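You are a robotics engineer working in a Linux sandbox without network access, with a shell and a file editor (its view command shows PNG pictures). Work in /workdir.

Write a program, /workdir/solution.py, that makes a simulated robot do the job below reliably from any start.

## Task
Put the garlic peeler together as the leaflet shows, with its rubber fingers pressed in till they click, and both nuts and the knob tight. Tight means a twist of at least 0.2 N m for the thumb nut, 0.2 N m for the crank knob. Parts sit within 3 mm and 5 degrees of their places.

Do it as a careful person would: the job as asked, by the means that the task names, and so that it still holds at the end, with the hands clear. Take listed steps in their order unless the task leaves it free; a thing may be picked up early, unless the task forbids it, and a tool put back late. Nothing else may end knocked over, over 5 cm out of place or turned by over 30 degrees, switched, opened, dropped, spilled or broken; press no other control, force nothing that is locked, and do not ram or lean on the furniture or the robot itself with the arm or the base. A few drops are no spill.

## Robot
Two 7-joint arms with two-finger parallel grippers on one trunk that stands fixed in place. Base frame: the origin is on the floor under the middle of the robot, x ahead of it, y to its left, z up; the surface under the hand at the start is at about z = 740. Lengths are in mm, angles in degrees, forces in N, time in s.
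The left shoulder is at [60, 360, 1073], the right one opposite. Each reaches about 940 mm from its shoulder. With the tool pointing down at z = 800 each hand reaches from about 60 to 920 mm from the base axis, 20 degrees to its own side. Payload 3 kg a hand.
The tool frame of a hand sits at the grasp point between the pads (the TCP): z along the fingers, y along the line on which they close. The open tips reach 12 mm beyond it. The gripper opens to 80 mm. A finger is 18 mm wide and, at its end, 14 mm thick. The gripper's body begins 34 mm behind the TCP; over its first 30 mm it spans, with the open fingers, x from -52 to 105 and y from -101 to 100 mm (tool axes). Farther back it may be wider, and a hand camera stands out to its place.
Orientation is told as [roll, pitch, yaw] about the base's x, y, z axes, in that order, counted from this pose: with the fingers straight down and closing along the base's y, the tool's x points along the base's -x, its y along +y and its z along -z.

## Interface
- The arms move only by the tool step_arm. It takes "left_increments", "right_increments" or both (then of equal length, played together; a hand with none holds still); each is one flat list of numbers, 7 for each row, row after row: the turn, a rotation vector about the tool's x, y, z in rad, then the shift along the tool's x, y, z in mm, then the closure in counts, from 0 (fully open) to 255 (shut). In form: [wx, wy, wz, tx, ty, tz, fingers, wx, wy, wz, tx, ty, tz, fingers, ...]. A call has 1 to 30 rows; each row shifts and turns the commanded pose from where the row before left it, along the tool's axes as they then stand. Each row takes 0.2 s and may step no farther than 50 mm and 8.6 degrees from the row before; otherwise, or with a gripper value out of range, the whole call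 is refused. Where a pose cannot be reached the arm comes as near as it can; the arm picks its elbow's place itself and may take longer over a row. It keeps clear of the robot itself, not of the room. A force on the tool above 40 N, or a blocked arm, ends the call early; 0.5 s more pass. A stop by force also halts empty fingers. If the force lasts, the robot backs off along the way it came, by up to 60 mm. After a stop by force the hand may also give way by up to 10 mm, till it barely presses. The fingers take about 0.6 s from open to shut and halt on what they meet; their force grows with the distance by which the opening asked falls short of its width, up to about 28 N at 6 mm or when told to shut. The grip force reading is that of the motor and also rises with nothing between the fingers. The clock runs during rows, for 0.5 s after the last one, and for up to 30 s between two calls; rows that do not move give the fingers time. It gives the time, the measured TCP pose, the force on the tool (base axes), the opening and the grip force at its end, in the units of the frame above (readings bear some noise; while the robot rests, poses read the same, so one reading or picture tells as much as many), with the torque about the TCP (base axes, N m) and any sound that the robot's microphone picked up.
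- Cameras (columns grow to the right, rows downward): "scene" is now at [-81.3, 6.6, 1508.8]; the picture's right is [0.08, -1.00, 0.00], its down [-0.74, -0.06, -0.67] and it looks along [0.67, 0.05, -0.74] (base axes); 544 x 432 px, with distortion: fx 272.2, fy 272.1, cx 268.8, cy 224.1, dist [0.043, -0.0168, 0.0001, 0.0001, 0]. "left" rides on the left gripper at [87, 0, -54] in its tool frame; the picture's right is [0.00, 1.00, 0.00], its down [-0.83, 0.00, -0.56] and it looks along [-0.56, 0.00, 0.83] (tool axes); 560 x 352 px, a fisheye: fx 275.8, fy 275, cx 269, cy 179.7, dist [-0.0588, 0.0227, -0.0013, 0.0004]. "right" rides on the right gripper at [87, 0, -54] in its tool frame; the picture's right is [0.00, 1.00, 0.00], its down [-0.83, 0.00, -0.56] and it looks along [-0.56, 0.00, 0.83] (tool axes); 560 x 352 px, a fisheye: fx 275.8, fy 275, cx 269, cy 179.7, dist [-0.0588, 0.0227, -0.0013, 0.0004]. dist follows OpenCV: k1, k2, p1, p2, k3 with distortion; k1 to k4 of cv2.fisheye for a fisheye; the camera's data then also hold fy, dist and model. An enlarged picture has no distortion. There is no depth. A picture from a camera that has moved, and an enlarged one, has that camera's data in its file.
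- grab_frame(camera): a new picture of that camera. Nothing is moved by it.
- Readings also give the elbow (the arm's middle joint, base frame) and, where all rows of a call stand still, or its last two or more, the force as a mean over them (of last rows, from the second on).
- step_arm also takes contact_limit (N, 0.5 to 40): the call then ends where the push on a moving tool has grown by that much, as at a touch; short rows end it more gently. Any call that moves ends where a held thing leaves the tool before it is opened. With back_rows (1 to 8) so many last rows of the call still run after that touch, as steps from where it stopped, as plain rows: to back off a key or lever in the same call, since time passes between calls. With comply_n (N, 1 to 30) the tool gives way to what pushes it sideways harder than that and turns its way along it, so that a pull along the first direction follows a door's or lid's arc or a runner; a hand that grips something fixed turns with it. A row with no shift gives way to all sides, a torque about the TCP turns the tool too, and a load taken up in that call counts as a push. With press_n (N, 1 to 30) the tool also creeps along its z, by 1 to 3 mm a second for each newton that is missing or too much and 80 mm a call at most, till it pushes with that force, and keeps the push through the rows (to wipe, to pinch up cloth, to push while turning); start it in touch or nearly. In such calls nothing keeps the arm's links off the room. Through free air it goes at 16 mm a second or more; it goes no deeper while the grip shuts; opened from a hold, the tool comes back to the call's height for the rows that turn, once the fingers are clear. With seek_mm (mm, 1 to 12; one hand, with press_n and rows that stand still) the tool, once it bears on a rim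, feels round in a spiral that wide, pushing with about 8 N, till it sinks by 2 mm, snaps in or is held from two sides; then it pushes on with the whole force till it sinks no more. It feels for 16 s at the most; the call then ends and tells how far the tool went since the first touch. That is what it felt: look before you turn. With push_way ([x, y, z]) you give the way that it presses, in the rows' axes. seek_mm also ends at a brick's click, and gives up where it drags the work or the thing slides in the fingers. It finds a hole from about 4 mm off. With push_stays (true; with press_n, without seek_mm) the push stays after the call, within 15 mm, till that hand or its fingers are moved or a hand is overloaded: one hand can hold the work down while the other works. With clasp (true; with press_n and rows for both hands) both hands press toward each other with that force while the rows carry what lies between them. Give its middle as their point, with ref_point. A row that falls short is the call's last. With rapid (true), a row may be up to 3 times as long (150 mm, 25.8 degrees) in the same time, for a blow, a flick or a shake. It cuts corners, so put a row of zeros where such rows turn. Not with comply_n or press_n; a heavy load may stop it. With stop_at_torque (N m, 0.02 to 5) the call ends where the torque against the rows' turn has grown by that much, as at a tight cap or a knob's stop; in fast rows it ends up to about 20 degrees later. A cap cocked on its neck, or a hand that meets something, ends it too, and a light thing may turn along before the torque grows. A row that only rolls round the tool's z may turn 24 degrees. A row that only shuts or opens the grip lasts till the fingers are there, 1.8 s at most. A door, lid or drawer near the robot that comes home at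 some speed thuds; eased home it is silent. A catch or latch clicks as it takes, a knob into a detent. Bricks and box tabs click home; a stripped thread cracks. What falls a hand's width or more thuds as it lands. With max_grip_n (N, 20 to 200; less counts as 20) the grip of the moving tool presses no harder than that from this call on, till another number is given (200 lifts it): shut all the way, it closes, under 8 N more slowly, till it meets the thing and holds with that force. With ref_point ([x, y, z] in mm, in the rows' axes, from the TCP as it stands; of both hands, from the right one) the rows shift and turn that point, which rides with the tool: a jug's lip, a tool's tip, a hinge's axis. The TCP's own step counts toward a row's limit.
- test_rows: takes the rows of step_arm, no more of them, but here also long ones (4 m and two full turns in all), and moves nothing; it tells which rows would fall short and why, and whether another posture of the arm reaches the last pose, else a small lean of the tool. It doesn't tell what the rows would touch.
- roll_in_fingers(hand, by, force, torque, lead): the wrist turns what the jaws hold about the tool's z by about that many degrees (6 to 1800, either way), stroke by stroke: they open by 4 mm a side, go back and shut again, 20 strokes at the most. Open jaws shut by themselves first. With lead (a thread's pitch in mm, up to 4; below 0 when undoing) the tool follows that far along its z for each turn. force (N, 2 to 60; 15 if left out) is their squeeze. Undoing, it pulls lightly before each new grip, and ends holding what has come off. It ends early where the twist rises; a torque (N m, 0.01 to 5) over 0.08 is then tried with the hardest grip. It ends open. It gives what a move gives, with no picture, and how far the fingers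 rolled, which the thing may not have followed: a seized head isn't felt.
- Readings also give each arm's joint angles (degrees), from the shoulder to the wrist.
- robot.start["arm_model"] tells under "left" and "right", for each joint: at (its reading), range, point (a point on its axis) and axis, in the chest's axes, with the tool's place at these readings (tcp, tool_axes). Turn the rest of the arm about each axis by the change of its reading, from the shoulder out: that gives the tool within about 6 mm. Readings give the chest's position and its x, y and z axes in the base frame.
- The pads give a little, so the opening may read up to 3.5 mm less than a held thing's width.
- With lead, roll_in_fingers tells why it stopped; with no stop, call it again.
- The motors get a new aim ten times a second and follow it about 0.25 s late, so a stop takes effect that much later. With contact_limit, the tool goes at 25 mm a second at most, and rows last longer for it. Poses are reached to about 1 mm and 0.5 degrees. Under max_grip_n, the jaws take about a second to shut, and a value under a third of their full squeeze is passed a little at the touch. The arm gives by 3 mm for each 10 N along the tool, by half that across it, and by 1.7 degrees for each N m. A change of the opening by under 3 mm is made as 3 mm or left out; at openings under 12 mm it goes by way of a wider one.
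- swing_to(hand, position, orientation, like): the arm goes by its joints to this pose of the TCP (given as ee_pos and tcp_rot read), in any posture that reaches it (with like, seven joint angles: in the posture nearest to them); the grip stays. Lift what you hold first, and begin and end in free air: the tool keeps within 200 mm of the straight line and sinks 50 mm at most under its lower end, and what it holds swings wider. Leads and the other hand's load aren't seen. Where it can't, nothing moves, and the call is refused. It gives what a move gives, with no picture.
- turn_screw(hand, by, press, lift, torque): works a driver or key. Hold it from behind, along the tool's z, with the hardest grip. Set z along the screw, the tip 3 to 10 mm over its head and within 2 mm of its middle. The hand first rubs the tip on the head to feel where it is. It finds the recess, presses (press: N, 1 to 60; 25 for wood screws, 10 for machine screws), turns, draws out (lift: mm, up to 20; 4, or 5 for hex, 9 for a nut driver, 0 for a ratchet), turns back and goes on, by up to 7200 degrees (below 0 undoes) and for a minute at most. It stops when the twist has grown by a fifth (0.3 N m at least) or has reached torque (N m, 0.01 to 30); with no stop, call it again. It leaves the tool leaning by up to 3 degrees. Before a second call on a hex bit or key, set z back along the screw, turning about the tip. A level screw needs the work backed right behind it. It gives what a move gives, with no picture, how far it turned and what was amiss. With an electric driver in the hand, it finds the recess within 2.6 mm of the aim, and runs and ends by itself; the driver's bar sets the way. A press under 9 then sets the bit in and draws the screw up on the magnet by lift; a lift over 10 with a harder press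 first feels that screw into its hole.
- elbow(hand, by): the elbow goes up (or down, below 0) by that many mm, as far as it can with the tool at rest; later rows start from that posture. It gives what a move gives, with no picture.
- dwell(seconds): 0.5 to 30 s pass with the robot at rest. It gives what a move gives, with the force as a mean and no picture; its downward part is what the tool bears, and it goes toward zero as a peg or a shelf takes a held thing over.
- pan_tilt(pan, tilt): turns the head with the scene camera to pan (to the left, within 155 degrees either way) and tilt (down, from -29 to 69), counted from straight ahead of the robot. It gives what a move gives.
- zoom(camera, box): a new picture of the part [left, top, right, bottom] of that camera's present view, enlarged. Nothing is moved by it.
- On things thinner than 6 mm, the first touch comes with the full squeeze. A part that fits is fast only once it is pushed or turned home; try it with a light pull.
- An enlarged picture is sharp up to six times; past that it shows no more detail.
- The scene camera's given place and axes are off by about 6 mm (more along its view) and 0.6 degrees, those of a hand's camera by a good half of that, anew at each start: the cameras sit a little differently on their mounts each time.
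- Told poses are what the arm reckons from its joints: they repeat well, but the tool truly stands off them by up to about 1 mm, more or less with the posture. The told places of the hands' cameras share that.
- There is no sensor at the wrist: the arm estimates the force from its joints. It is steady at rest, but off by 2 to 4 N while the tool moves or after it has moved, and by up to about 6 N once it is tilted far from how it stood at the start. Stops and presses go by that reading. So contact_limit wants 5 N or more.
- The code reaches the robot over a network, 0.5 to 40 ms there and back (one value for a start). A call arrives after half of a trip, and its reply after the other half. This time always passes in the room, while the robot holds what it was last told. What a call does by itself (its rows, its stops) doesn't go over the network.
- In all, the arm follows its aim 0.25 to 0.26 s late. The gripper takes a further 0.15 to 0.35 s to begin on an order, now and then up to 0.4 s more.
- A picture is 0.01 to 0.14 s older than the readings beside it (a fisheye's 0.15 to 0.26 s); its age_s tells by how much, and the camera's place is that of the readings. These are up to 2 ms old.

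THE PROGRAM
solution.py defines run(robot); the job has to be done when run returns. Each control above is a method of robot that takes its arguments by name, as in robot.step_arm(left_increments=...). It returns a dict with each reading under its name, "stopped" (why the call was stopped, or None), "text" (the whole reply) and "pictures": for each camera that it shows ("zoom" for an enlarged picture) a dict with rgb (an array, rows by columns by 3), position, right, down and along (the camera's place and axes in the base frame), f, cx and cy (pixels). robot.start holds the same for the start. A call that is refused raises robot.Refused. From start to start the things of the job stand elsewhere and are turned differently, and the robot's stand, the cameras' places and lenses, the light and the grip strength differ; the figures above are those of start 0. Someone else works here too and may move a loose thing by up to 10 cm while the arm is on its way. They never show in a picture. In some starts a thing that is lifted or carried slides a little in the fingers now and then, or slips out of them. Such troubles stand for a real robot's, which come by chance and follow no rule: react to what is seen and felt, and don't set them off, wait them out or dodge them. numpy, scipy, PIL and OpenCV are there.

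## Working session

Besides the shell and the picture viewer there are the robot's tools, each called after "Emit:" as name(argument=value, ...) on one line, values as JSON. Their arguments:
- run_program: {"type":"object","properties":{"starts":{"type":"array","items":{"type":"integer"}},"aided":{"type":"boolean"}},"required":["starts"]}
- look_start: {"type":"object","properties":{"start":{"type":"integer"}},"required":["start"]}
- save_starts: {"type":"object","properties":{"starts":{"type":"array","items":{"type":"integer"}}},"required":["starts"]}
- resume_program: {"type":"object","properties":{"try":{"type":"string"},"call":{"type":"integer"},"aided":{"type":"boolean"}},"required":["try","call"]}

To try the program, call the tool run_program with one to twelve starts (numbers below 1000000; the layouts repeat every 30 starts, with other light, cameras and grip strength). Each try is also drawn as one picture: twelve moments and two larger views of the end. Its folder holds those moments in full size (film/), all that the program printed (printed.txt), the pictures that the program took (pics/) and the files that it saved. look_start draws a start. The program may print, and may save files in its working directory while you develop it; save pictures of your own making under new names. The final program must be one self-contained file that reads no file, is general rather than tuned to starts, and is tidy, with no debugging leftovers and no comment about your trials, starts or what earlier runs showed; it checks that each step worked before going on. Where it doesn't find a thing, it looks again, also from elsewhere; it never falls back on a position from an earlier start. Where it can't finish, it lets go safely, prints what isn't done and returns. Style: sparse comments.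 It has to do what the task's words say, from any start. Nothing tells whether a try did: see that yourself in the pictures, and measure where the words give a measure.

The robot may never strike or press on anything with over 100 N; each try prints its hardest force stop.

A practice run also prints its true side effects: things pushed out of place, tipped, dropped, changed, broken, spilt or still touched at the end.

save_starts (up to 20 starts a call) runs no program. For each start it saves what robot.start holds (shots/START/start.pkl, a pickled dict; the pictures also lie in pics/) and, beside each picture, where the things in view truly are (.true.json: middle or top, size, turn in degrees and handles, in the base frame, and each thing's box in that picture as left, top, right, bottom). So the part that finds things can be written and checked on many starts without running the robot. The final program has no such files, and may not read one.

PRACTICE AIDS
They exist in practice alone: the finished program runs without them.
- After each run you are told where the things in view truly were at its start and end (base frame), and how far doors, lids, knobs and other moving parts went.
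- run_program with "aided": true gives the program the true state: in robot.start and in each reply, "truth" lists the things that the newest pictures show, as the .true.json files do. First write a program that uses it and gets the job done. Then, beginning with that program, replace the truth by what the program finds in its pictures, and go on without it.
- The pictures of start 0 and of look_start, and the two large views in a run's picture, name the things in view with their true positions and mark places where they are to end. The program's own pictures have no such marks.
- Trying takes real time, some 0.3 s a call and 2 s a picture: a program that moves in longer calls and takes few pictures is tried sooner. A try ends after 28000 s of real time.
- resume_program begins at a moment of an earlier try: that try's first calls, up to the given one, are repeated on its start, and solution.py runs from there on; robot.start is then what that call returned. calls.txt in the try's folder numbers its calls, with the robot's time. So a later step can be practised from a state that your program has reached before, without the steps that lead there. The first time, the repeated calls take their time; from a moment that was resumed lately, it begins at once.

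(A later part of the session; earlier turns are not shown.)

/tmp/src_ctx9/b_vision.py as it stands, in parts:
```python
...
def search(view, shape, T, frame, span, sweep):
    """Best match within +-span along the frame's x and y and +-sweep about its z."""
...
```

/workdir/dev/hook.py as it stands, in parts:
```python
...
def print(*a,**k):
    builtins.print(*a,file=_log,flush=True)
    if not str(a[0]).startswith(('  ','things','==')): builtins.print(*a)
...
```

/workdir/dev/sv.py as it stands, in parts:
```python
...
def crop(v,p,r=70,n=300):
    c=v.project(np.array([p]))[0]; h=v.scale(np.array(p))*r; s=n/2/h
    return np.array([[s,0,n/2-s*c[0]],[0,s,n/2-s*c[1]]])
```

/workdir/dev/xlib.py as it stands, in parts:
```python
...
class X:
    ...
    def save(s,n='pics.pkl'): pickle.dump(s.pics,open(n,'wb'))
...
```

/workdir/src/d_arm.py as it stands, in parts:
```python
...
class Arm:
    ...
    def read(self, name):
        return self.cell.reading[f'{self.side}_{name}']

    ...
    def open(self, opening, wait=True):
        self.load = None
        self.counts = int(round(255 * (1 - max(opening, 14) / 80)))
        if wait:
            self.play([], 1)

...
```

View /workdir/v/a.png

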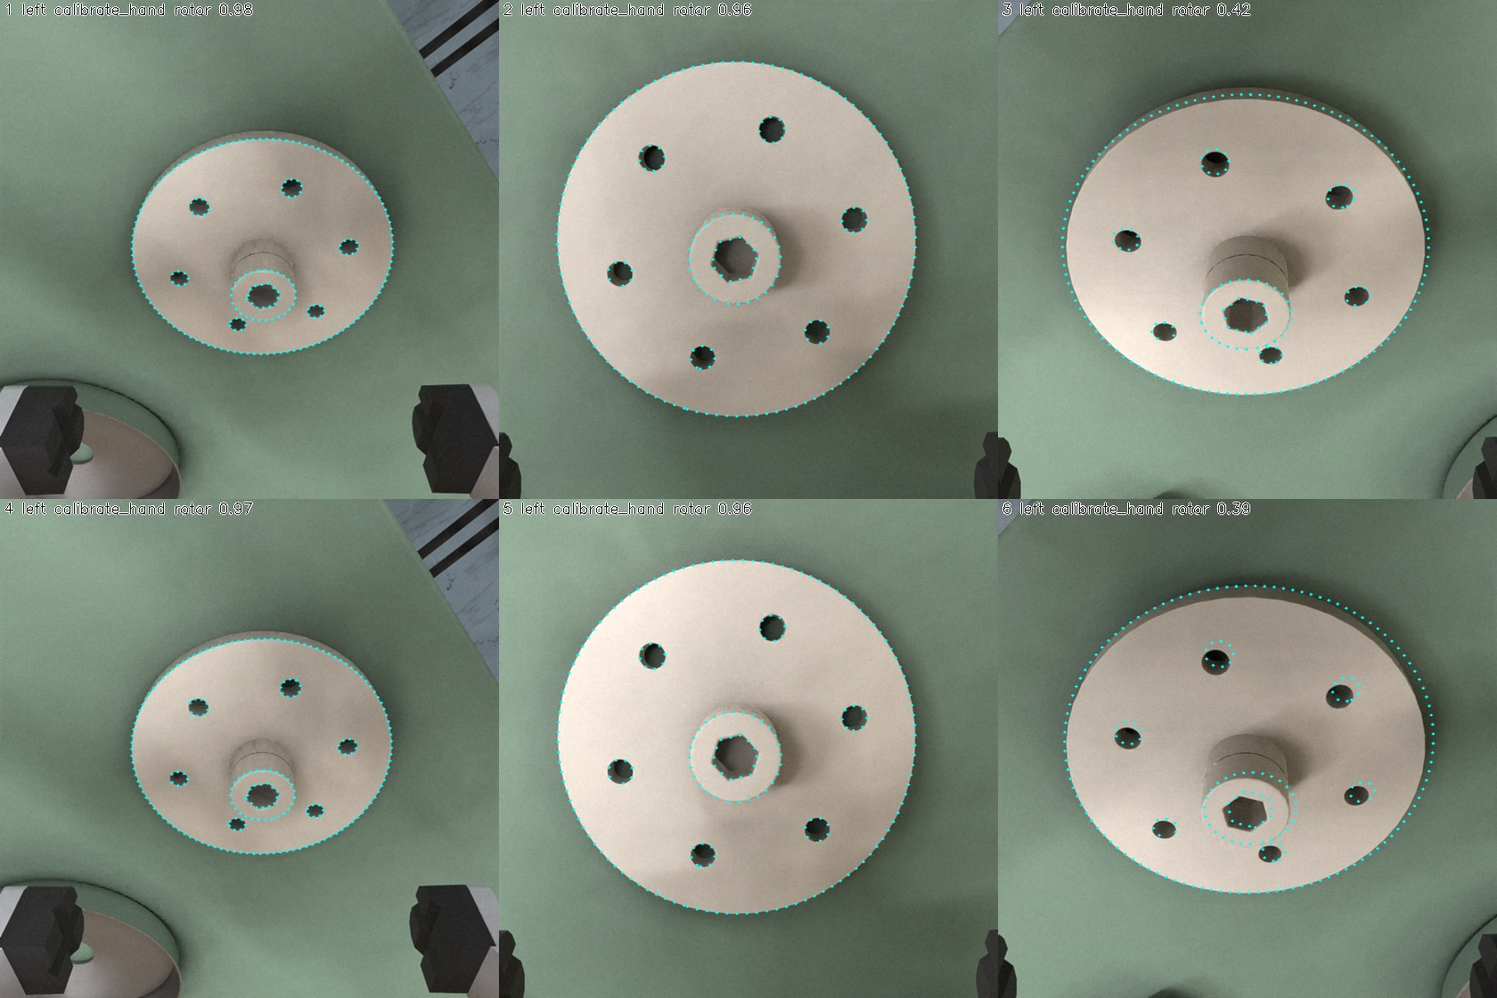

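```bash
cd /workdir; for f in runs/02[5-9]_*/log.txt runs/031_*/log.txt runs/034_*/log.txt; do python - "$f" <<'E'
import sys,re
L=open(sys.argv[1]).read().split('\n')
for i,l in enumerate(L):
    if '!!' in l and ('slipped out' in l or 'has slid' in l or 'not seen by' in l):
        c=[x for x in L[:i] if re.match(r'\s+#\d+',x)][-1]
        p=re.search(r'p\[([^\]]*)\]',c).group(1)
        after=[x for x in L[i:] if x.startswith(('== step','step ','all done'))][0][:14]
        n=sum('!!' in x for x in L[i+1:i+1+[k for k,x in enumerate(L[i:]) if x.startswith(('== step','step ','all done'))][0]])
        print(sys.argv[1][5:-8],re.search(r"'(.*?)'",l).group(1)[4:22],'|','<'.join(x.split(':')[0] for x in l.split(') ')[-1].split(' < ') if x.split(':')[0] not in('check_load','play','_trav','fit','fetch')),'|',p,'| more trouble',n,'|',after)
E
done; sed -n 1,215p src/b_vision.py | sed -n '95,215p'
```

```text
027_start10 drum slipped out o | slide<grasp<g<take | 662.5 -136.4 837.2 | more trouble 0 | == step 10 bar
027_start2 rotor has slid in  | check_hold<insert | 492.9 260.3 767.4 | more trouble 3 | == step 2 fing
027_start2 rotor has slid in  | check_hold<insert | 492.7 262.1 766.4 | more trouble 2 | == step 2 fing
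027_start2 rotor has slid in  | check_hold<insert | 491.5 263.7 766.3 | more trouble 1 | == step 2 fing
027_start4 finger has slid in | check_hold<insert | 470.0 24.1 842.1 | more trouble 0 | == step 4 fing
027_start8 pan has slid in th | check_hold<insert | 642.8 413.1 761.2 | more trouble 1 | == step 1 roto
027_start8 pan has slid in th | check_hold<insert | 631.7 319.9 761.2 | more trouble 0 | == step 1 roto
029_start11 finger has slid in | check_hold<insert | 599.1 123.7 804.1 | more trouble 0 | == step 7 fing
029_start11 nut has slid in th | check_hold<insert | 497.6 224.6 756.6 | more trouble 0 | == step 12 nut
029_start11 bush slipped out o | travel<measure<sight_seat<insert | 463.6 172.8 863.7 | more trouble 6 | step 13 Traceb
031_start1 nut slipped out of | slide<grasp<g<take | 398.8 111.6 780.6 | more trouble 1 | == step 12 nut
031_start1 nut slipped out of | slide<grasp<g<take | 399.4 110.6 780.3 | more trouble 0 | == step 12 nut
031_start16 finger slipped out | travel<hand_over | 401.4 -28.9 847.6 | more trouble 0 | == step 5 fing
031_start17 bar slipped out of | slide<insert | 621.5 160.2 888.2 | more trouble 7 | step 10 Traceb
031_start19 pan slipped out of | slide<grasp<g<take | 546.6 294.7 782.4 | more trouble 0 | == step 1 roto
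031_start19 finger slipped out | slide<grasp<g<take | 393.3 -336.9 794.4 | more trouble 0 | == step 5 fing
034_start16 shaft has slid in  | check_hold<insert | 406.0 -136.3 805.0 | more trouble 0 | == step 9 drum
034_start16 crank slipped out  | slide<grasp<g<take | 332.1 569.8 793.1 | more trouble 0 | == step 15 kno
034_start32 finger slipped out | travel<hand_over | 511.2 -11.5 810.1 | more trouble 0 | == step 7 fing
034_start32 bar slipped out of | travel<insert | 698.4 54.0 895.4 | more trouble 7 | step 10 Traceb
034_start36 bar slipped out of | travel<measure<sight_seat<insert | 600.1 239.1 872.5 | more trouble 0 | == step 11 nut
034_start38 bar slipped out of | travel<measure<sight_seat<insert | 639.9 59.5 909.7 | more trouble 7 | step 10 Traceb
            test = keep & (k >= len(shape.edges))
            keep[test] = hull_depth(hull, uv[test]) < 0.05
        keep = np.flatnonzero(keep)
        keep = keep[::max(1, len(keep) // count)]
        normal = way[k, ::-1] * (1, -1) / length[k, None]
        return points[keep], uv[keep], normal[keep]

    def edge_offsets(self, uv, normal, reach):
        """Distance to the best edge along each normal, and whether there is one."""
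        s = np.arange(-reach - 1.5, reach + 1.6, 0.5)
        profile = 0.0
        for side in (-2, 0, 2):
            q = (uv + side * normal[:, ::-1] * (1, -1))[:, None] + s[:, None] * normal[:, None]
            profile = profile + cv2.remap(self.image, q.astype(np.float32), None, cv2.INTER_CUBIC,
                                          borderMode=cv2.BORDER_REPLICATE) / 3
        g = norm(profile[:, 4:] - profile[:, :-4], axis=2)
        s = s[3:-3]
        peak = (g[:, 1:-1] >= g[:, :-2]) & (g[:, 1:-1] >= g[:, 2:])
        k = np.argmax(peak * np.sqrt(g[:, 1:-1]) * np.exp(-0.5 * (s / reach) ** 2), 1)
        i = np.arange(len(k))
        a, b, c = g[i, k], g[i, k + 1], g[i, k + 2]
        fine = np.clip(0.25 * (a - c) / np.minimum(a - 2 * b + c, -1e-6), -0.5, 0.5)
        return s[k] + fine, peak[i, k] & (b > 2.0 + 0.02 * profile.mean((1, 2)))

    def edge_field(self, blur):
        """Edge direction as a doubled angle, weighted by how clear the edge is."""
        image = np.log(cv2.GaussianBlur(self.image, (0, 0), max(0.5, blur / 2)) + 20)
        gx, gy = cv2.Sobel(image, -1, 1, 0), cv2.Sobel(image, -1, 0, 1)
        xx, yy, xy = (cv2.GaussianBlur((u * v).sum(2), (0, 0), max(0.5, blur * 0.7))
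                      for u, v in ((gx, gx), (gy, gy), (gx, gy)))
        power = xx + yy + 8 * np.median(xx + yy)
        return np.pad(np.dstack([(xx - yy) / power, 2 * xy / power]), ((1, 1), (1, 1), (0, 0)))


def nudge(frame, x):
    return frame @ shift(*x[:3]) @ spin(x[3:]) @ inv(frame)


def search(view, shape, T, frame, span, sweep):
    """Best match within +-span along the frame's x and y and +-sweep about its z."""
    scale = view.scale(apply(T, shape.centre))
    step = max(0.6, shape.radius / 55, span / 22, 1.2 / scale)
    field = view.edge_field(step * scale * 0.6)
    grid = step * np.arange(-np.ceil(span / step), np.ceil(span / step) + 1)
    grid = np.stack(np.meshgrid(grid, grid), -1).reshape(-1, 2)
    arm = norm(apply(inv(frame) @ T, shape.points)[:, :2], axis=1).max()
    best = (-np.inf, T)
    for a in np.linspace(-sweep, sweep, 2 * int(np.radians(sweep) * arm / (1.6 * step)) + 1):
        a = a if sweep * arm > 92 * step else 0.0
        U = nudge(frame, [0, 0, 0, 0, 0, a]) @ T
        points, uv, n = view.outline(shape, U, 110)
        if len(uv) < 20:
            continue
        J = np.stack([view.project(points + frame[:3, i]) - uv for i in (0, 1)])
        q = (uv + np.tensordot(grid, J, 1) + 1.5).astype(int)
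        e = field[q[..., 1].clip(0, len(field) - 1), q[..., 0].clip(0, field.shape[1] - 1)]
        score = (e[..., 0] * (n[:, 0] ** 2 - n[:, 1] ** 2) + 2 * e[..., 1] * n[:, 0] * n[:, 1]).mean(1)
        k = np.argmax(score)
        if score[k] > best[0]:
            best = (score[k], nudge(frame, [*grid[k], 0, 0, 0, 0]) @ U)
    return best[1], step


def refine(views, shape, T, frame, slack, reach):
    """Fits the pose to the edges; slack is the freedom along and about the frame's axes."""
    x = np.zeros(6)
    prior = np.diag(1 / np.square(slack))
    share = 0.0
    for fraction in (1, 1, 0.6, 0.35, 0.2, 0, 0):
        rows, gaps, shown = [], [], 0
        U = nudge(frame, x) @ T
        for view in views:
            points, uv, n = view.outline(shape, U, 260)
            if len(uv) < 20:
                continue
            scale = view.scale(points.mean(0))
            within = max(2.0, 0.25 * scale, fraction * reach * scale)
            gap, ok = view.edge_offsets(uv, n, within)
            J = [((view.project(apply(nudge(frame, d), points)) - uv) * n).sum(1) / 0.01
                 for d in 0.01 * np.eye(6)]
            rows.append(np.transpose(J)[ok] / (0.3 * within))
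            gaps.append(gap[ok] / (0.3 * within))
            shown += len(uv)
        if not shown:
            return T, 0.0
        J, gap, dx = np.vstack(rows), np.concatenate(gaps), np.zeros(6)
        for _ in range(6):
            weighted = J.T / (1 + np.square(gap - J @ dx)) * 0.1
            dx = np.linalg.solve(weighted @ J + prior, weighted @ gap - prior @ x)
        x += dx
        share = np.sum(np.abs(gap - J @ dx) < 1.6) / shown
    return nudge(frame, x) @ T, share


def locate(view, shape, T, span, sweep, slack, frame=None):
    """Pose near T and the share of the thing's edges that were found there."""
    frame = shift(*apply(T, shape.centre)) if frame is None else frame
    U, step = search(view, shape, T, frame, span, sweep)
    return refine([view], shape, U, frame, slack, 2 * step)


def calibrate(camera, sightings, known=None):
    """Finds the mount's error from poses seen: of one resting thing, or of things with known poses."""
    seen = [(view, shape.points[::4], view.project(apply(T, shape.points[::4])),
             view.scale(T[:3, 3])) for view, shape, T in sightings]
    first = sightings[0][2]
    spread = (4, 4, 6, 0.5, 0.5, 0.5, 30, 30, 0.4, 10)

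    def pose(x):
        return flat(first[0, 3] + x[6], first[1, 3] + x[7], TABLE + x[8], bearing(first[:, 0]) + x[9])

    def misfit(x):
        mount = shift(*x[:3]) @ spin(x[3:6])
        gaps = [((view.project(apply(T, points), view.told @ mount) - uv) / scale).ravel() * 8 / np.sqrt(len(uv))
                for (view, points, uv, scale), T in zip(seen, known or [pose(x)] * len(seen))]
        return np.concatenate(gaps + [x / spread])

    found = least_squares(misfit, np.zeros(10))
    camera.mount = shift(*found.x[:3]) @ spin(found.x[3:6])
    return norm(found.fun[:-10]) / np.sqrt(len(seen)) / 8, pose(found.x)
```

```bash
cd /workdir; cat src/c_survey.py; python - <<'E'
from PIL import Image
import glob
ims=[]
for r in ('034_start38','034_start32'):
    f=sorted(glob.glob('runs/%s/film/*.png'%r))[-1]; im=Image.open(f); print(f,im.size)
    ims.append(im.crop((200,130,440,290)).resize((720,480),Image.LANCZOS))
o=Image.new('RGB',(1440,480)); o.paste(ims[0],(0,0)); o.paste(ims[1],(720,0)); o.save('v/a.png')
E
```

```text
# ---------------------------------------------------------------- finding things on the table

TABLE_TOP = (3.0, 3.0, 0.3, 0.01, 0.01, 10.0)
# colours, the height at which they show, and the patch they make: half length, half width, radius, bore
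PATCHES = {
    'base': (('red',), 8, 115, 70, 0, 0),
    'bar': (('red',), 17, 113, 23, 0, 0),
    'block': (('wood',), 12, 90, 45, 0, 0),
    'rotor': (('white',), 8, 0, 0, 62, 0),
    'pan': (('grey',), 22, 0, 0, 77, 0),
    'drum': (('blue',), 70, 0, 0, 70, 63),
    'finger': (('orange',), 7, 12, 0, 7.5, 0),
    'knob': (('yellow',), 10, 0, 0, 15, 0),
    'bush': (('brass', 'yellow'), 11, 0, 0, 15, 0),
    'nut': (('black',), 8, 0, 0, 14, 0),
    'crank': (('wood',), 30, 0, 0, 12, 0),
    'shaft': (('grey', 'white'), 7, 33, 0, 7, 0),
}


def tones(image):
    """Logarithmic brightness, redness and blueness."""
    r, g, b = np.moveaxis(np.log(image + 4), -1, 0)
    return np.stack([g, r - g, b - g], -1)


def table_tone(views):
    seen = np.vstack([tones(view.image[::6, ::6]).reshape(-1, 3) for view in views])
    green = -seen[:, 1] - seen[:, 2]
    green[(seen[:, 1] > 0) | (seen[:, 2] > 0.06)] = -1
    return np.median(seen[green >= min(0.2, np.percentile(green, 90))], 0)


def colour_masks(image, table):
    light, red, blue = np.moveaxis(tones(image) - table, -1, 0)
    plain = (red > 0.11) & (red < 0.33) & (blue > -0.08) & (blue < 0.3)
    golden = (red > 0.15) & (red < 0.56) & (blue < -0.55)
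    return {
        'table': (np.abs(red) < 0.1) & (np.abs(blue) < 0.1) & (light > -0.55),
        'white': plain & (light > 0.12),
        'grey': plain & (light <= 0.12) & (light > -0.72),
        'black': (light <= -0.72) & (red > 0.05) & (red < 0.33) & (blue > -0.05),
        'red': (red > 0.8) & (blue > -0.2),
        'orange': (red > 0.63) & (blue < -0.3),
        'wood': (red > 0.36) & (red <= 0.63) & (blue < -0.14) & (blue > -0.45),
        'yellow': golden & (light > -0.15),
        'brass': golden & (light <= 0.05),
        'blue': (red < -0.2) & (blue > 0.35),
    }


class Chart:
    """The colours of several views, laid out on the table as seen from above."""
    STEP, FAR, LEFT, SIZE = 2.0, 1060.0, 800.0, (800, 470)

    def __init__(self, views):
        self.views = views
        tone = table_tone(views)
        self.masks = [colour_masks(view.image, tone) for view in views]
        for view, masks in zip(views, self.masks):
            for cover in view.blind:
                self.blank(masks, cover[0], masks, 12)
        self.bare = self.level(['table'], 0) > 0.5
        wide = cv2.findNonZero(cv2.morphologyEx(self.bare.astype(np.uint8), cv2.MORPH_OPEN, np.ones((21, 21))))
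        self.table = np.zeros(self.SIZE[::-1], np.uint8)
        if wide is not None:
            cv2.fillConvexPoly(self.table, cv2.convexHull(wide), 1)

    @staticmethod
    def blank(masks, hull, colours, margin):
        area = np.zeros(masks['table'].shape, np.uint8)
        corners = hull.round().clip(-3000, 3000).astype(np.int32)
        cv2.fillConvexPoly(area, corners, 1)
        cv2.polylines(area, [corners], True, 1, int(2 * margin + 1))
        for colour in colours:
            masks[colour] &= area == 0

    def points(self, cells, height):
        cells = np.asarray(cells, float)
        return np.stack(np.broadcast_arrays(self.FAR - self.STEP * cells[..., 1],
                                            self.LEFT - self.STEP * cells[..., 0], TABLE + height), -1)

    def on_table(self, points):
        cells = ((self.FAR, self.LEFT) - points[:, :2]) / self.STEP
        return self.table[tuple(cells.clip(0, np.subtract(self.table.shape, 1)).astype(int).T)].all()

    def level(self, colours, height):
        origin, across, down = self.points([(0, 0), (1, 0), (0, 1)], height)
        out = np.zeros(self.SIZE[::-1], np.float32)
        for view, masks in zip(self.views, self.masks):
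            K = np.array([[view.f, 0, view.centre[0]], [0, view.f, view.centre[1]], [0, 0, 1]])
            H = K @ view.pose[:3, :3].T @ np.column_stack([across - origin, down - origin, origin - view.pose[:3, 3]])
            mask = cv2.blur(np.any([masks[c] for c in colours], 0).astype(np.float32), (3, 3))
            out = np.maximum(out, cv2.warpPerspective(mask, H, self.SIZE, flags=cv2.WARP_INVERSE_MAP | 1))
        return out

    def erase(self, thing, spare=()):
        margin = 14 if thing.kind == 'leaflet' else 3
        for view, masks in zip(self.views, self.masks):
            for solid in thing.solids if thing.kind in ('base', 'leaflet', 'rails') else [thing.cloud]:
                hull, _, near, _ = view.cover(apply(thing.pose, solid))
                if near > 20 and view.shows(hull):
                    self.blank(masks, hull, set(masks) - set(spare), margin * view.scale(thing.place))

    def leaflet(self):
        """The leaflet stands on the long near edge of the biggest white patch at the back."""
        white = cv2.morphologyEx(self.level(['white', 'grey'], 1), cv2.MORPH_OPEN, np.ones((2, 2)))
        white = cv2.morphologyEx(white * cv2.dilate(self.level(['white'], 1), np.ones((9, 9))), cv2.MORPH_CLOSE,
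                                 np.ones((5, 5)))
        white = cv2.morphologyEx(white, cv2.MORPH_OPEN, np.ones((13, 13)))
        patches = cv2.findContours((white > 0.5).astype(np.uint8), cv2.RETR_EXTERNAL, cv2.CHAIN_APPROX_SIMPLE)[0]
        for patch in sorted(patches, key=cv2.contourArea, reverse=True):
            corners = self.points(cv2.approxPolyDP(cv2.convexHull(patch), 4, True)[:, 0], 0)
            edges = [(a, b) for a, b in sides(corners) if abs(b[1] - a[1]) > 200]
            if edges and corners[:, 0].min() > 500:
                a, b = min(edges, key=lambda edge: edge[0][0] + edge[1][0])
                return Thing('leaflet', flat(*(a + b) / 2, wrap(bearing(b - a) + 90, 180)) @ turn('y', 28))
        return None

    def peak(self, kind, doubts):
        """Where the colours fill the kind's patch best, and how well; places already searched in vain count less."""
        colours, height, hx, hy, r, bore = PATCHES[kind]
        mask = self.level(colours, height)
        places = self.points(np.stack(np.meshgrid(*map(np.arange, self.SIZE)), -1), 0)
        doubt = sum(0.2 * (norm(places[..., :2] - point[:2], axis=-1) < 25) for point in doubts)
        half = int((np.hypot(hx, hy) + r + 12) / self.STEP)
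        x, y = -self.STEP * np.mgrid[-half:half + 1, -half:half + 1]
        best = (0.0, np.zeros(3), 0.0)
        for yaw in np.arange(0, 180 if hx else 1, 6):
            c, s = np.cos(np.radians(yaw)), np.sin(np.radians(yaw))
            d = corner_distance(np.abs(c * x + s * y) - hx, np.abs(c * y - s * x) - hy) - r
            d = np.maximum(d, bore - np.hypot(x, y)) if bore else d
            patch, band = d <= 0, (d > 3) & (d < 10)
            score = cv2.filter2D(mask, -1, patch / patch.sum() - 0.7 * band / band.sum(), borderType=0)
            _, top, _, cell = cv2.minMaxLoc((score - doubt) * cv2.erode(self.table, np.ones((7, 7))))
            best = max(best, (top, self.points(cell, 0), yaw), key=lambda b: b[0])
        return best

    def clearest(self, point):
        def off_centre(view):
            size = np.array(view.rgb.shape[1::-1])
            uv = view.project(point[None])
            return np.abs(uv / size - 0.5).max() + 1 - view.unhidden(point[None], uv)[0]
        return min(self.views, key=off_centre)

    def find(self, kind, things, doubts):
        """The best likeness of this kind that is not yet accounted for."""
        fill, (x, y, _), yaw = self.peak(kind, doubts)
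        if fill < {'finger': 0.2, 'shaft': 0.6}.get(kind, 0.4):
            return None
        shape, fits = SHAPES[kind], []
        sweep = {60: 30, 360: 180}.get(shape.period, 7) if PATCHES[kind][2] == 0 else 7
        on_rails = kind == 'bar' and all(norm(t.place[:2] - (x, y)) < 20 for t in things if t.kind == 'rails')
        if kind == 'bar' and not on_rails:
            x, y = (x, y) + 0.015 * np.subtract((x, y), self.views[0].pose[:2, 3])
        for a in (0, 180) if kind in ('finger', 'shaft', 'block') else (0,):
            T = resting(kind, x, y, yaw + a) @ shift(-HANDLE * (kind == 'crank'), 0, 12 * on_rails)
            view = self.clearest(np.array([x, y, TABLE + 10]))
            fits.append(locate(view, shape, T, 9, sweep, TABLE_TOP, shift(x, y, TABLE)))
        thing = Thing(kind, max(fits, key=lambda fit: fit[1])[0])
        self.account(thing)
        return thing

    def account(self, thing):
        small = ['orange', 'yellow', 'brass'] if thing.radius > 50 else []
        for part in [thing] + belongings(thing):
            self.erase(part, small + ['black'] * (thing.kind == 'drum'))


def belongings(thing):
    """What stands with a thing as it is laid out."""
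    if thing.kind == 'block':
        return [Thing('shaft', thing.pose @ flat(SHAFT_HOLE, 0, 5.3))]
    if thing.kind == 'bar' and not thing.fitted:
        return [Thing('rails', thing.pose @ shift(z=-12))]
    return []
runs/034_start38/film/11_1008s.png (640, 400)
runs/034_start32/film/11_1258s.png (640, 400)
```

View /workdir/v/a.png

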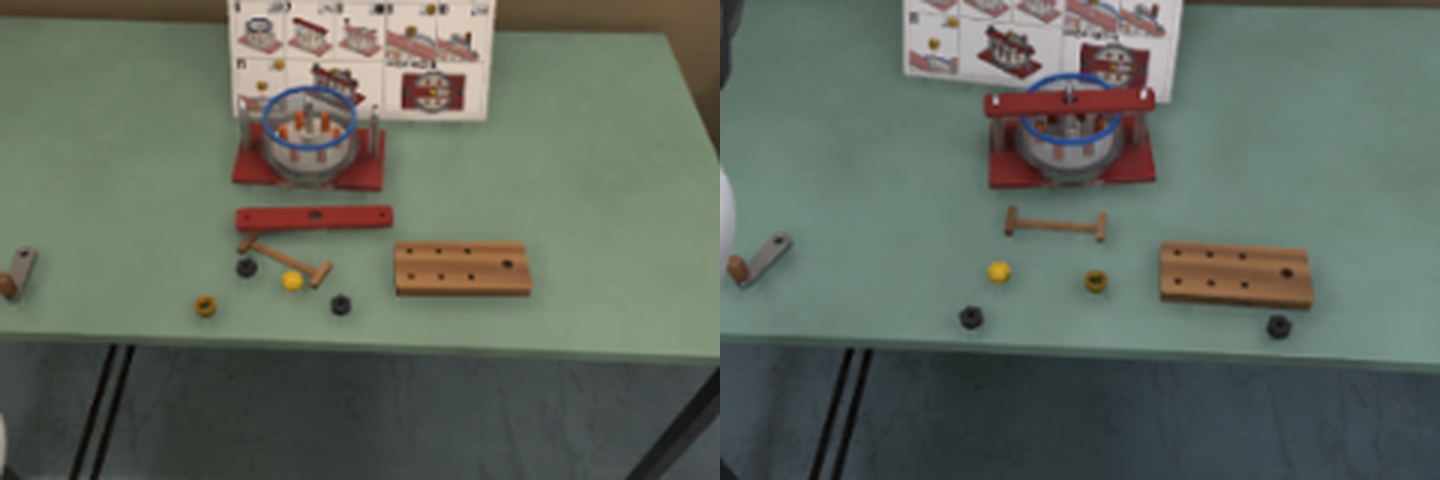

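```bash
cd /workdir; for f in runs/02[79]_*/log.txt runs/031_*/log.txt runs/034_*/log.txt; do python - "$f" <<'E'
import sys,re
s=open(sys.argv[1]).read()
g=lambda p:(re.search(p,s) or [0,'-'])[1]
print(sys.argv[1][5:-8].ljust(12),'rot',g(r'calibrate_hand rotor share \S+ d(\[.*?\])'),'blk',g(r'calibrate_hand block share \S+ d(\[.*?\])'),'base',g(r'spot base share (\S+ d\[.*?\])'),'L',g(r'calib left misfit (\S+ \[.*?\])'),'R',g(r'calib right misfit (\S+ \[.*?\])'),'S',g(r'calib scene misfit (\S+)'))
E
done | sed 's/  */ /g'; grep -v TRUTH runs/034_start30/log.txt | awk '/== step 13/,/== step 14/' | sed 's/stopped in row.*/STOP/; s/.push_way.*]}/}/' | cut -c1-170
```

```text
027_start1 rot [ 7.5 0.8 -5.5] blk [10. -3.8 -5.5] base 0.91 d[10. -1.8 -0.8] L 0.15 [ 1.16 1.76 -4.63] R 0.54 [-4.29 -1.13 -4.99] S 1.09
027_start10 rot [ 1.6 -0.1 -6. ] blk [-6. -1.6 3.6] base 0.92 d[-1. -2.6 -0.8] L 0.14 [ 3.2 -0.07 -7.03] R 0.15 [0.14 0.49 5.19] S 0.45
027_start2 rot [ 4.4 -4.3 -4.3] blk [4.9 2.8 5.9] base 0.84 d[ 6.5 3.9 -1. ] L 0.14 [4.55 3.97 0.06] R 0.13 [ 1.77 -2.03 6.24] S 0.21
027_start4 rot [ -2.7 -15. 0.2] blk [ -1. -16.2 -0.8] base 0.80 d[ -4. -13.7 -0.7] L 0.16 [-0.81 -0. 1.19] R 0.16 [ 2.11 -2.74 -2.85] S 0.50
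027_start6 rot [ 7. 10.5 -5.9] blk [14.6 4.1 -6.6] base 0.86 d[13.1 6.9 -1. ] L 0.16 [-4.34 2.47 -4.03] R 0.57 [ 0.7 -0.52 -6.2 ] S 0.63
027_start7 rot [ 0. -4.4 0.9] blk [ 0. -0.7 -1.2] base 0.90 d[-0.5 -1.4 -0.3] L 0.17 [ 1.22 -1.39 1.3 ] R 0.15 [-0.01 1.14 -1.03] S 0.49
027_start8 rot [ 4.9 0.2 -0.1] blk [-6.3 3.2 0. ] base 0.88 d[ 0.2 -2.2 -0.5] L 0.14 [2.43 0.75 0.93] R 0.21 [0.95 1.06 1.34] S 0.38
027_start9 rot [-11.4 -15.6 2.4] blk [-13.2 -9.3 2. ] base 0.88 d[-13.7 -8.2 -0.5] L 0.10 [-1.21 0.08 2.82] R 0.10 [2.36 3.39 5.47] S 1.68
029_start11 rot [ -1.3 -16.5 -2.5] blk [ -1.8 -19.3 -0.6] base 0.83 d[ -2.1 -16.4 -0.7] L 0.10 [ 0.03 0.63 -1.78] R 0.28 [ 3.2 -1.95 -1.65] S 0.38
029_start12 rot [ 1.4 -2.3 2. ] blk [ 0.5 -2. -0.8] base 0.90 d[ 3.9 0.2 -1.1] L 0.12 [1.59 0.74 2.71] R 0.11 [0.56 2.32 0.38] S 0.57
029_start14 rot [13.9 -4.8 0.9] blk [15.1 -9.7 0.9] base 0.90 d[19.3 -2.8 -1.4] L 0.19 [0.16 0.79 1.81] R 0.11 [ 2.05 -1.58 0.35] S 1.28
029_start9 rot [-11.5 -15.2 2.6] blk [-12.9 -9.4 2.2] base 0.82 d[-14. -8.6 -0.5] L 0.13 [-1.48 -0.17 2.58] R 0.08 [1.65 3.75 4.88] S 1.65
031_start1 rot [ 7.6 0.8 -5.6] blk [ 9.9 -3.9 -5.2] base 0.90 d[ 9.8 -1.8 -0.8] L 0.15 [ 1.03 1.83 -4.66] R 0.53 [-4.67 -1.15 -4.88] S 1.03
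031_start11 rot [ -1.3 -16.7 -2.5] blk [ -2.1 -19.1 -0.8] base 0.84 d[ -1.8 -17.2 -0.5] L 0.04 [-0.05 0.74 -1.91] R 0.17 [ 2.85 -1.74 -1.22] S 0.41
031_start15 rot [ -9.3 -12.1 -4.4] blk [-11.7 -12.7 -1.5] base 0.79 d[-12.7 -12.9 -0.7] L 0.11 [-0.29 -0.88 -4.63] R 0.05 [-0.6 0.19 -1.64] S 0.22
031_start16 rot [-1.1 3.6 -0.5] blk [0. 4.3 2.3] base 0.87 d[-2.6 3.7 -0.9] L 0.08 [-0.04 -1.89 -1.97] R 0.07 [-1.49 -1.98 1.78] S 0.58
031_start17 rot [-10.7 -6.5 -2.1] blk [-6.7 -3.3 -0.8] base 0.79 d[-9.6 -5.6 -0.3] L 0.23 [-3.63 1.1 -1.73] R 0.14 [-0.31 0.18 -1.01] S 0.54
031_start18 rot [-0.9 -2. -4. ] blk [-7.3 -5.5 -2.8] base 0.85 d[-4.9 -4.1 -0.8] L 0.14 [-0.33 0.07 -4.1 ] R 0.59 [ 2.12 -0.56 -2.73] S 0.49
031_start19 rot [ 3.2 -8.5 -1. ] blk [-0.2 -6.6 5.5] base 0.88 d[-0.1 -8.5 -0.7] L 0.14 [-0.08 1.6 -0.05] R 0.09 [ 1.05 -2.94 3.79] S 0.55
031_start9 rot [-11.6 -15.3 2.6] blk [-12.9 -9.4 2.3] base 0.87 d[-13.9 -8.5 -0.5] L 0.10 [-1.5 -0.21 2.63] R 0.07 [2.31 3.46 5.18] S 1.64
034_start15 rot [ -9.3 -12. -4.3] blk [-11.7 -12.7 -1.6] base 0.79 d[-12.6 -13.1 -0.6] L 0.11 [-0.41 -0.92 -4.74] R 0.06 [-0.68 0.29 -1.69] S 0.24
034_start16 rot [-1.2 3.4 -0.7] blk [-0. 4.2 2.3] base 0.81 d[-2.4 4. -1.2] L 0.14 [-0.18 -1.99 -1.54] R 0.10 [-1.19 -2.11 1.88] S 0.67
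034_start30 rot [ 9.1 -13.4 -3.6] blk [ 7.5 -13.6 1. ] base 0.84 d[ 5.7 -13.1 -0.2] L 0.08 [ 2.77 -3.06 -5.85] R 0.13 [0.5 0.02 1.42] S 0.64
034_start32 rot [-1.6 11.4 -6.3] blk [-4.6 14.4 1.2] base 0.87 d[-3.9 8.1 -0.6] L 0.11 [-1.25 1.2 -6.18] R 0.09 [-4.28 1.07 2.57] S 0.31
034_start33 rot [3.6 2.4 8.2] blk [ 3.9 5.2 -0.6] base 0.83 d[ 7.1 2.2 -0.3] L 0.08 [-0.34 -0.55 8.21] R 0.15 [-2.07 1.08 -0.2 ] S 0.75
034_start34 rot [-2.2 5.7 -9.3] blk - base - L - R - S -
034_start35 rot [-19.9 1.7 1.1] blk [-16.3 0.9 0.2] base 0.86 d[-19.4 0.4 -0.4] L 0.08 [-4.4 -1.17 0.73] R 0.19 [2.8 0.62 0.54] S 0.66
034_start36 rot [-9. 5.7 -3.7] blk [-2.3 4.5 -1.2] base 0.86 d[-6.5 7. -0.7] L 0.15 [-0.98 0.37 -3.06] R 0.17 [0.44 1.04 0.29] S 0.47
034_start37 rot [-2. -3.3 -7.5] blk [ 4.2 4.2 -3.8] base 0.84 d[-0.1 2.4 -0.8] L 0.31 [ 2.13 4.74 -3.92] R 0.47 [-1.71 2.98 -2.7 ] S 0.52
034_start38 rot [ 5.7 -8.8 -3.4] blk [ -0.8 -12.4 2.3] base 0.87 d[ 5.3 -15.8 -1. ] L 0.11 [-4.62 -0.96 -3.57] R 0.08 [1.26 0.95 3.28] S 0.35
== step 13 bush call 592 t 1337 real 1665
  [122] l spot bush share 0.97 d[-0.3 -0.   0.3] r[-0. -0.  0.] -> [432.5 159.6 740.3] yaw 0.1 lean 0.0
  [123] l spot bush share 0.99 d[0.2 0.5 0.2] r[-0. -0.  0.] -> [432.8 160.1 740.5] yaw -74.9 lean 0.0
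      both 0.65 d[-0.2 -0.6 -0.4] -> [432.6 159.5 740.1] yaw -74.9 lean 0.0
  #599 t1350  l {'contact_limit': 9} p[432.8 160.0 764.5] e[0.4 0.7 1.1] F[0 1 3] w38.1  
  > grasp bush [433. 160. 740.] w26.9/28.0 cost 0.0 gap 28.0
  [124] l check_hold bush share 1.00 d[ 0.6  0.  -0.3] r[ 0.1 -0.1  0. ] -> [432.4 159.6 781. ] yaw -74.9 lean 0.2
  [125] l spot bearing share 0.96 d[-1.3 -0.5 -0.9] r[-0.  0.  0.] -> [711.1  95.6 831.1] yaw -82.8 lean 0.0
  [126] l check_hold bush share 0.97 d[ 0.1 -0.  -0. ] r[0.  0.1 0. ] -> [710.6  95.2 882.1] yaw -67.7 lean 0.5
  #612 t1369  l {'contact_limit': 9} p[711.9 95.5 873.5] e[0.6 0.5 19.8] F[-2 2 2] w26.9  STOP
  > lower left [ 0.6  0.2 18.5] tilt 0.4 F[-1.6, 2.0, 1.6]
  #613 t1374  l {'press_n': 28 'seek_mm': 3 } p[711.3 94.4 860.7] e[-0.6 -1.1 -12.8] F[-2 3 3] w26.3  the left tool went since the first touch: [-1.1 -0.7 -12.9] | STOP
  [127] l check_hold bush share 0.17 d[-3.8 -1.2  0.1] r[0.  1.9 0. ] -> [711.3  90.5 881.5] yaw -67.7 lean 1.6
  [128] l check_hold bush share 0.99 d[ 0.5 -4.6 -0.2] r[ 0.8 -0.   2.2] -> [711.3  93.4 886. ] yaw -67.6 lean 3.0
  !! Trouble('the bush does not go in') insert:1706 < fit:1803
Trouble: the bush does not go in
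  #619 t1389  l {'contact_limit': 9} p[433.2 160.3 758.7] e[0.3 1.0 1.6] F[-2 1 7] w26.3  
  > lower left [0.1 1.3 0.3] tilt 0.2 F[-1.8, 1.4, 6.9]
  > put down at [433. 160. 740.]
  #625 t1400 dwell r {'seconds': 0.5} p[249.9 -699.9 1100.0] e[-0.1 0.1 0.0] F[1 0 0] w24.1  
  > things [('leaflet', [845, -152]), ('block', [489, -185]), ('knob', [486, 50]), ('bush', [433, 160]), ('crank', [480, 475])] missing []
  [129] l spot bush share 0.96 d[-0.7  0.1  0.3] r[-0. -0.  0.] -> [431.9 160.2 740.3] yaw -0.2 lean 0.0
  [130] l spot bush share 0.99 d[ 0.1  0.4 -0.1] r[-0. -0.  0.] -> [432.  160.5 740.2] yaw -75.2 lean 0.0
      both 0.74 d[-0.  -0.4 -0.4] -> [432.  160.1 739.7] yaw -75.2 lean 0.0
  #641 t1418  l {'contact_limit': 9} p[431.5 160.5 763.5] e[-0.8 0.0 -0.5] F[-1 3 -1] w37.5  
  > grasp bush [432. 160. 740.] w26.9/28.0 cost 0.0 gap 28.0
  [131] l check_hold bush share 1.00 d[ 0.3 -0.7 -0.5] r[ 0.  -0.1 -0. ] -> [431.8 160.1 780.3] yaw -75.2 lean 0.2
  [132] l spot bearing share 0.97 d[-0.3  0.3 -1.4] r[-0.  0. -0.] -> [710.8  95.8 830.6] yaw -82.8 lean 0.0
  [133] l check_hold bush share 0.99 d[ 0.1  0.  -0.1] r[-0.  0.  0.] -> [711.1  95.5 881.9] yaw -82.9 lean 0.6
  #653 t1438  l {'contact_limit': 9} p[711.1 96.2 862.4] e[0.1 0.1 8.9] F[-2 1 1] w26.9  STOP
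  > lower left [0.1 0.1 7.2] tilt 0.1 F[-2.1, 1.0, 1.4]
  #654 t1445  l {'press_n': 28 'seek_mm': 3 } p[711.3 96.2 854.8] e[0.2 0.0 -7.6] F[-3 2 4] w26.9  the left tool went since the first touch: [0.2 -0.2 -7.8] | STOP
  #655 t1448  l {'contact_limit': 28} p[711.3 96.2 854.8] e[0.0 0.0 20.0] F[-6 2 4] w26.9  STOP
  > pressed snap False z -0.4 F[-5.7, 2.3, 4.0]
  #659 t1455  l {'contact_limit': 31} p[713.4 96.0 862.7] e[2.1 -0.2 16.4] F[-2 2 4] w18.2  STOP
  [134] l spot bush share 0.94 d[ 0.3 -0.1  0.5] r[-0. -0. -0.] -> [711.   95.7 832.5] yaw -82.8 lean 0.0
== step 14 crank call 663 t 1459 real 1874
```

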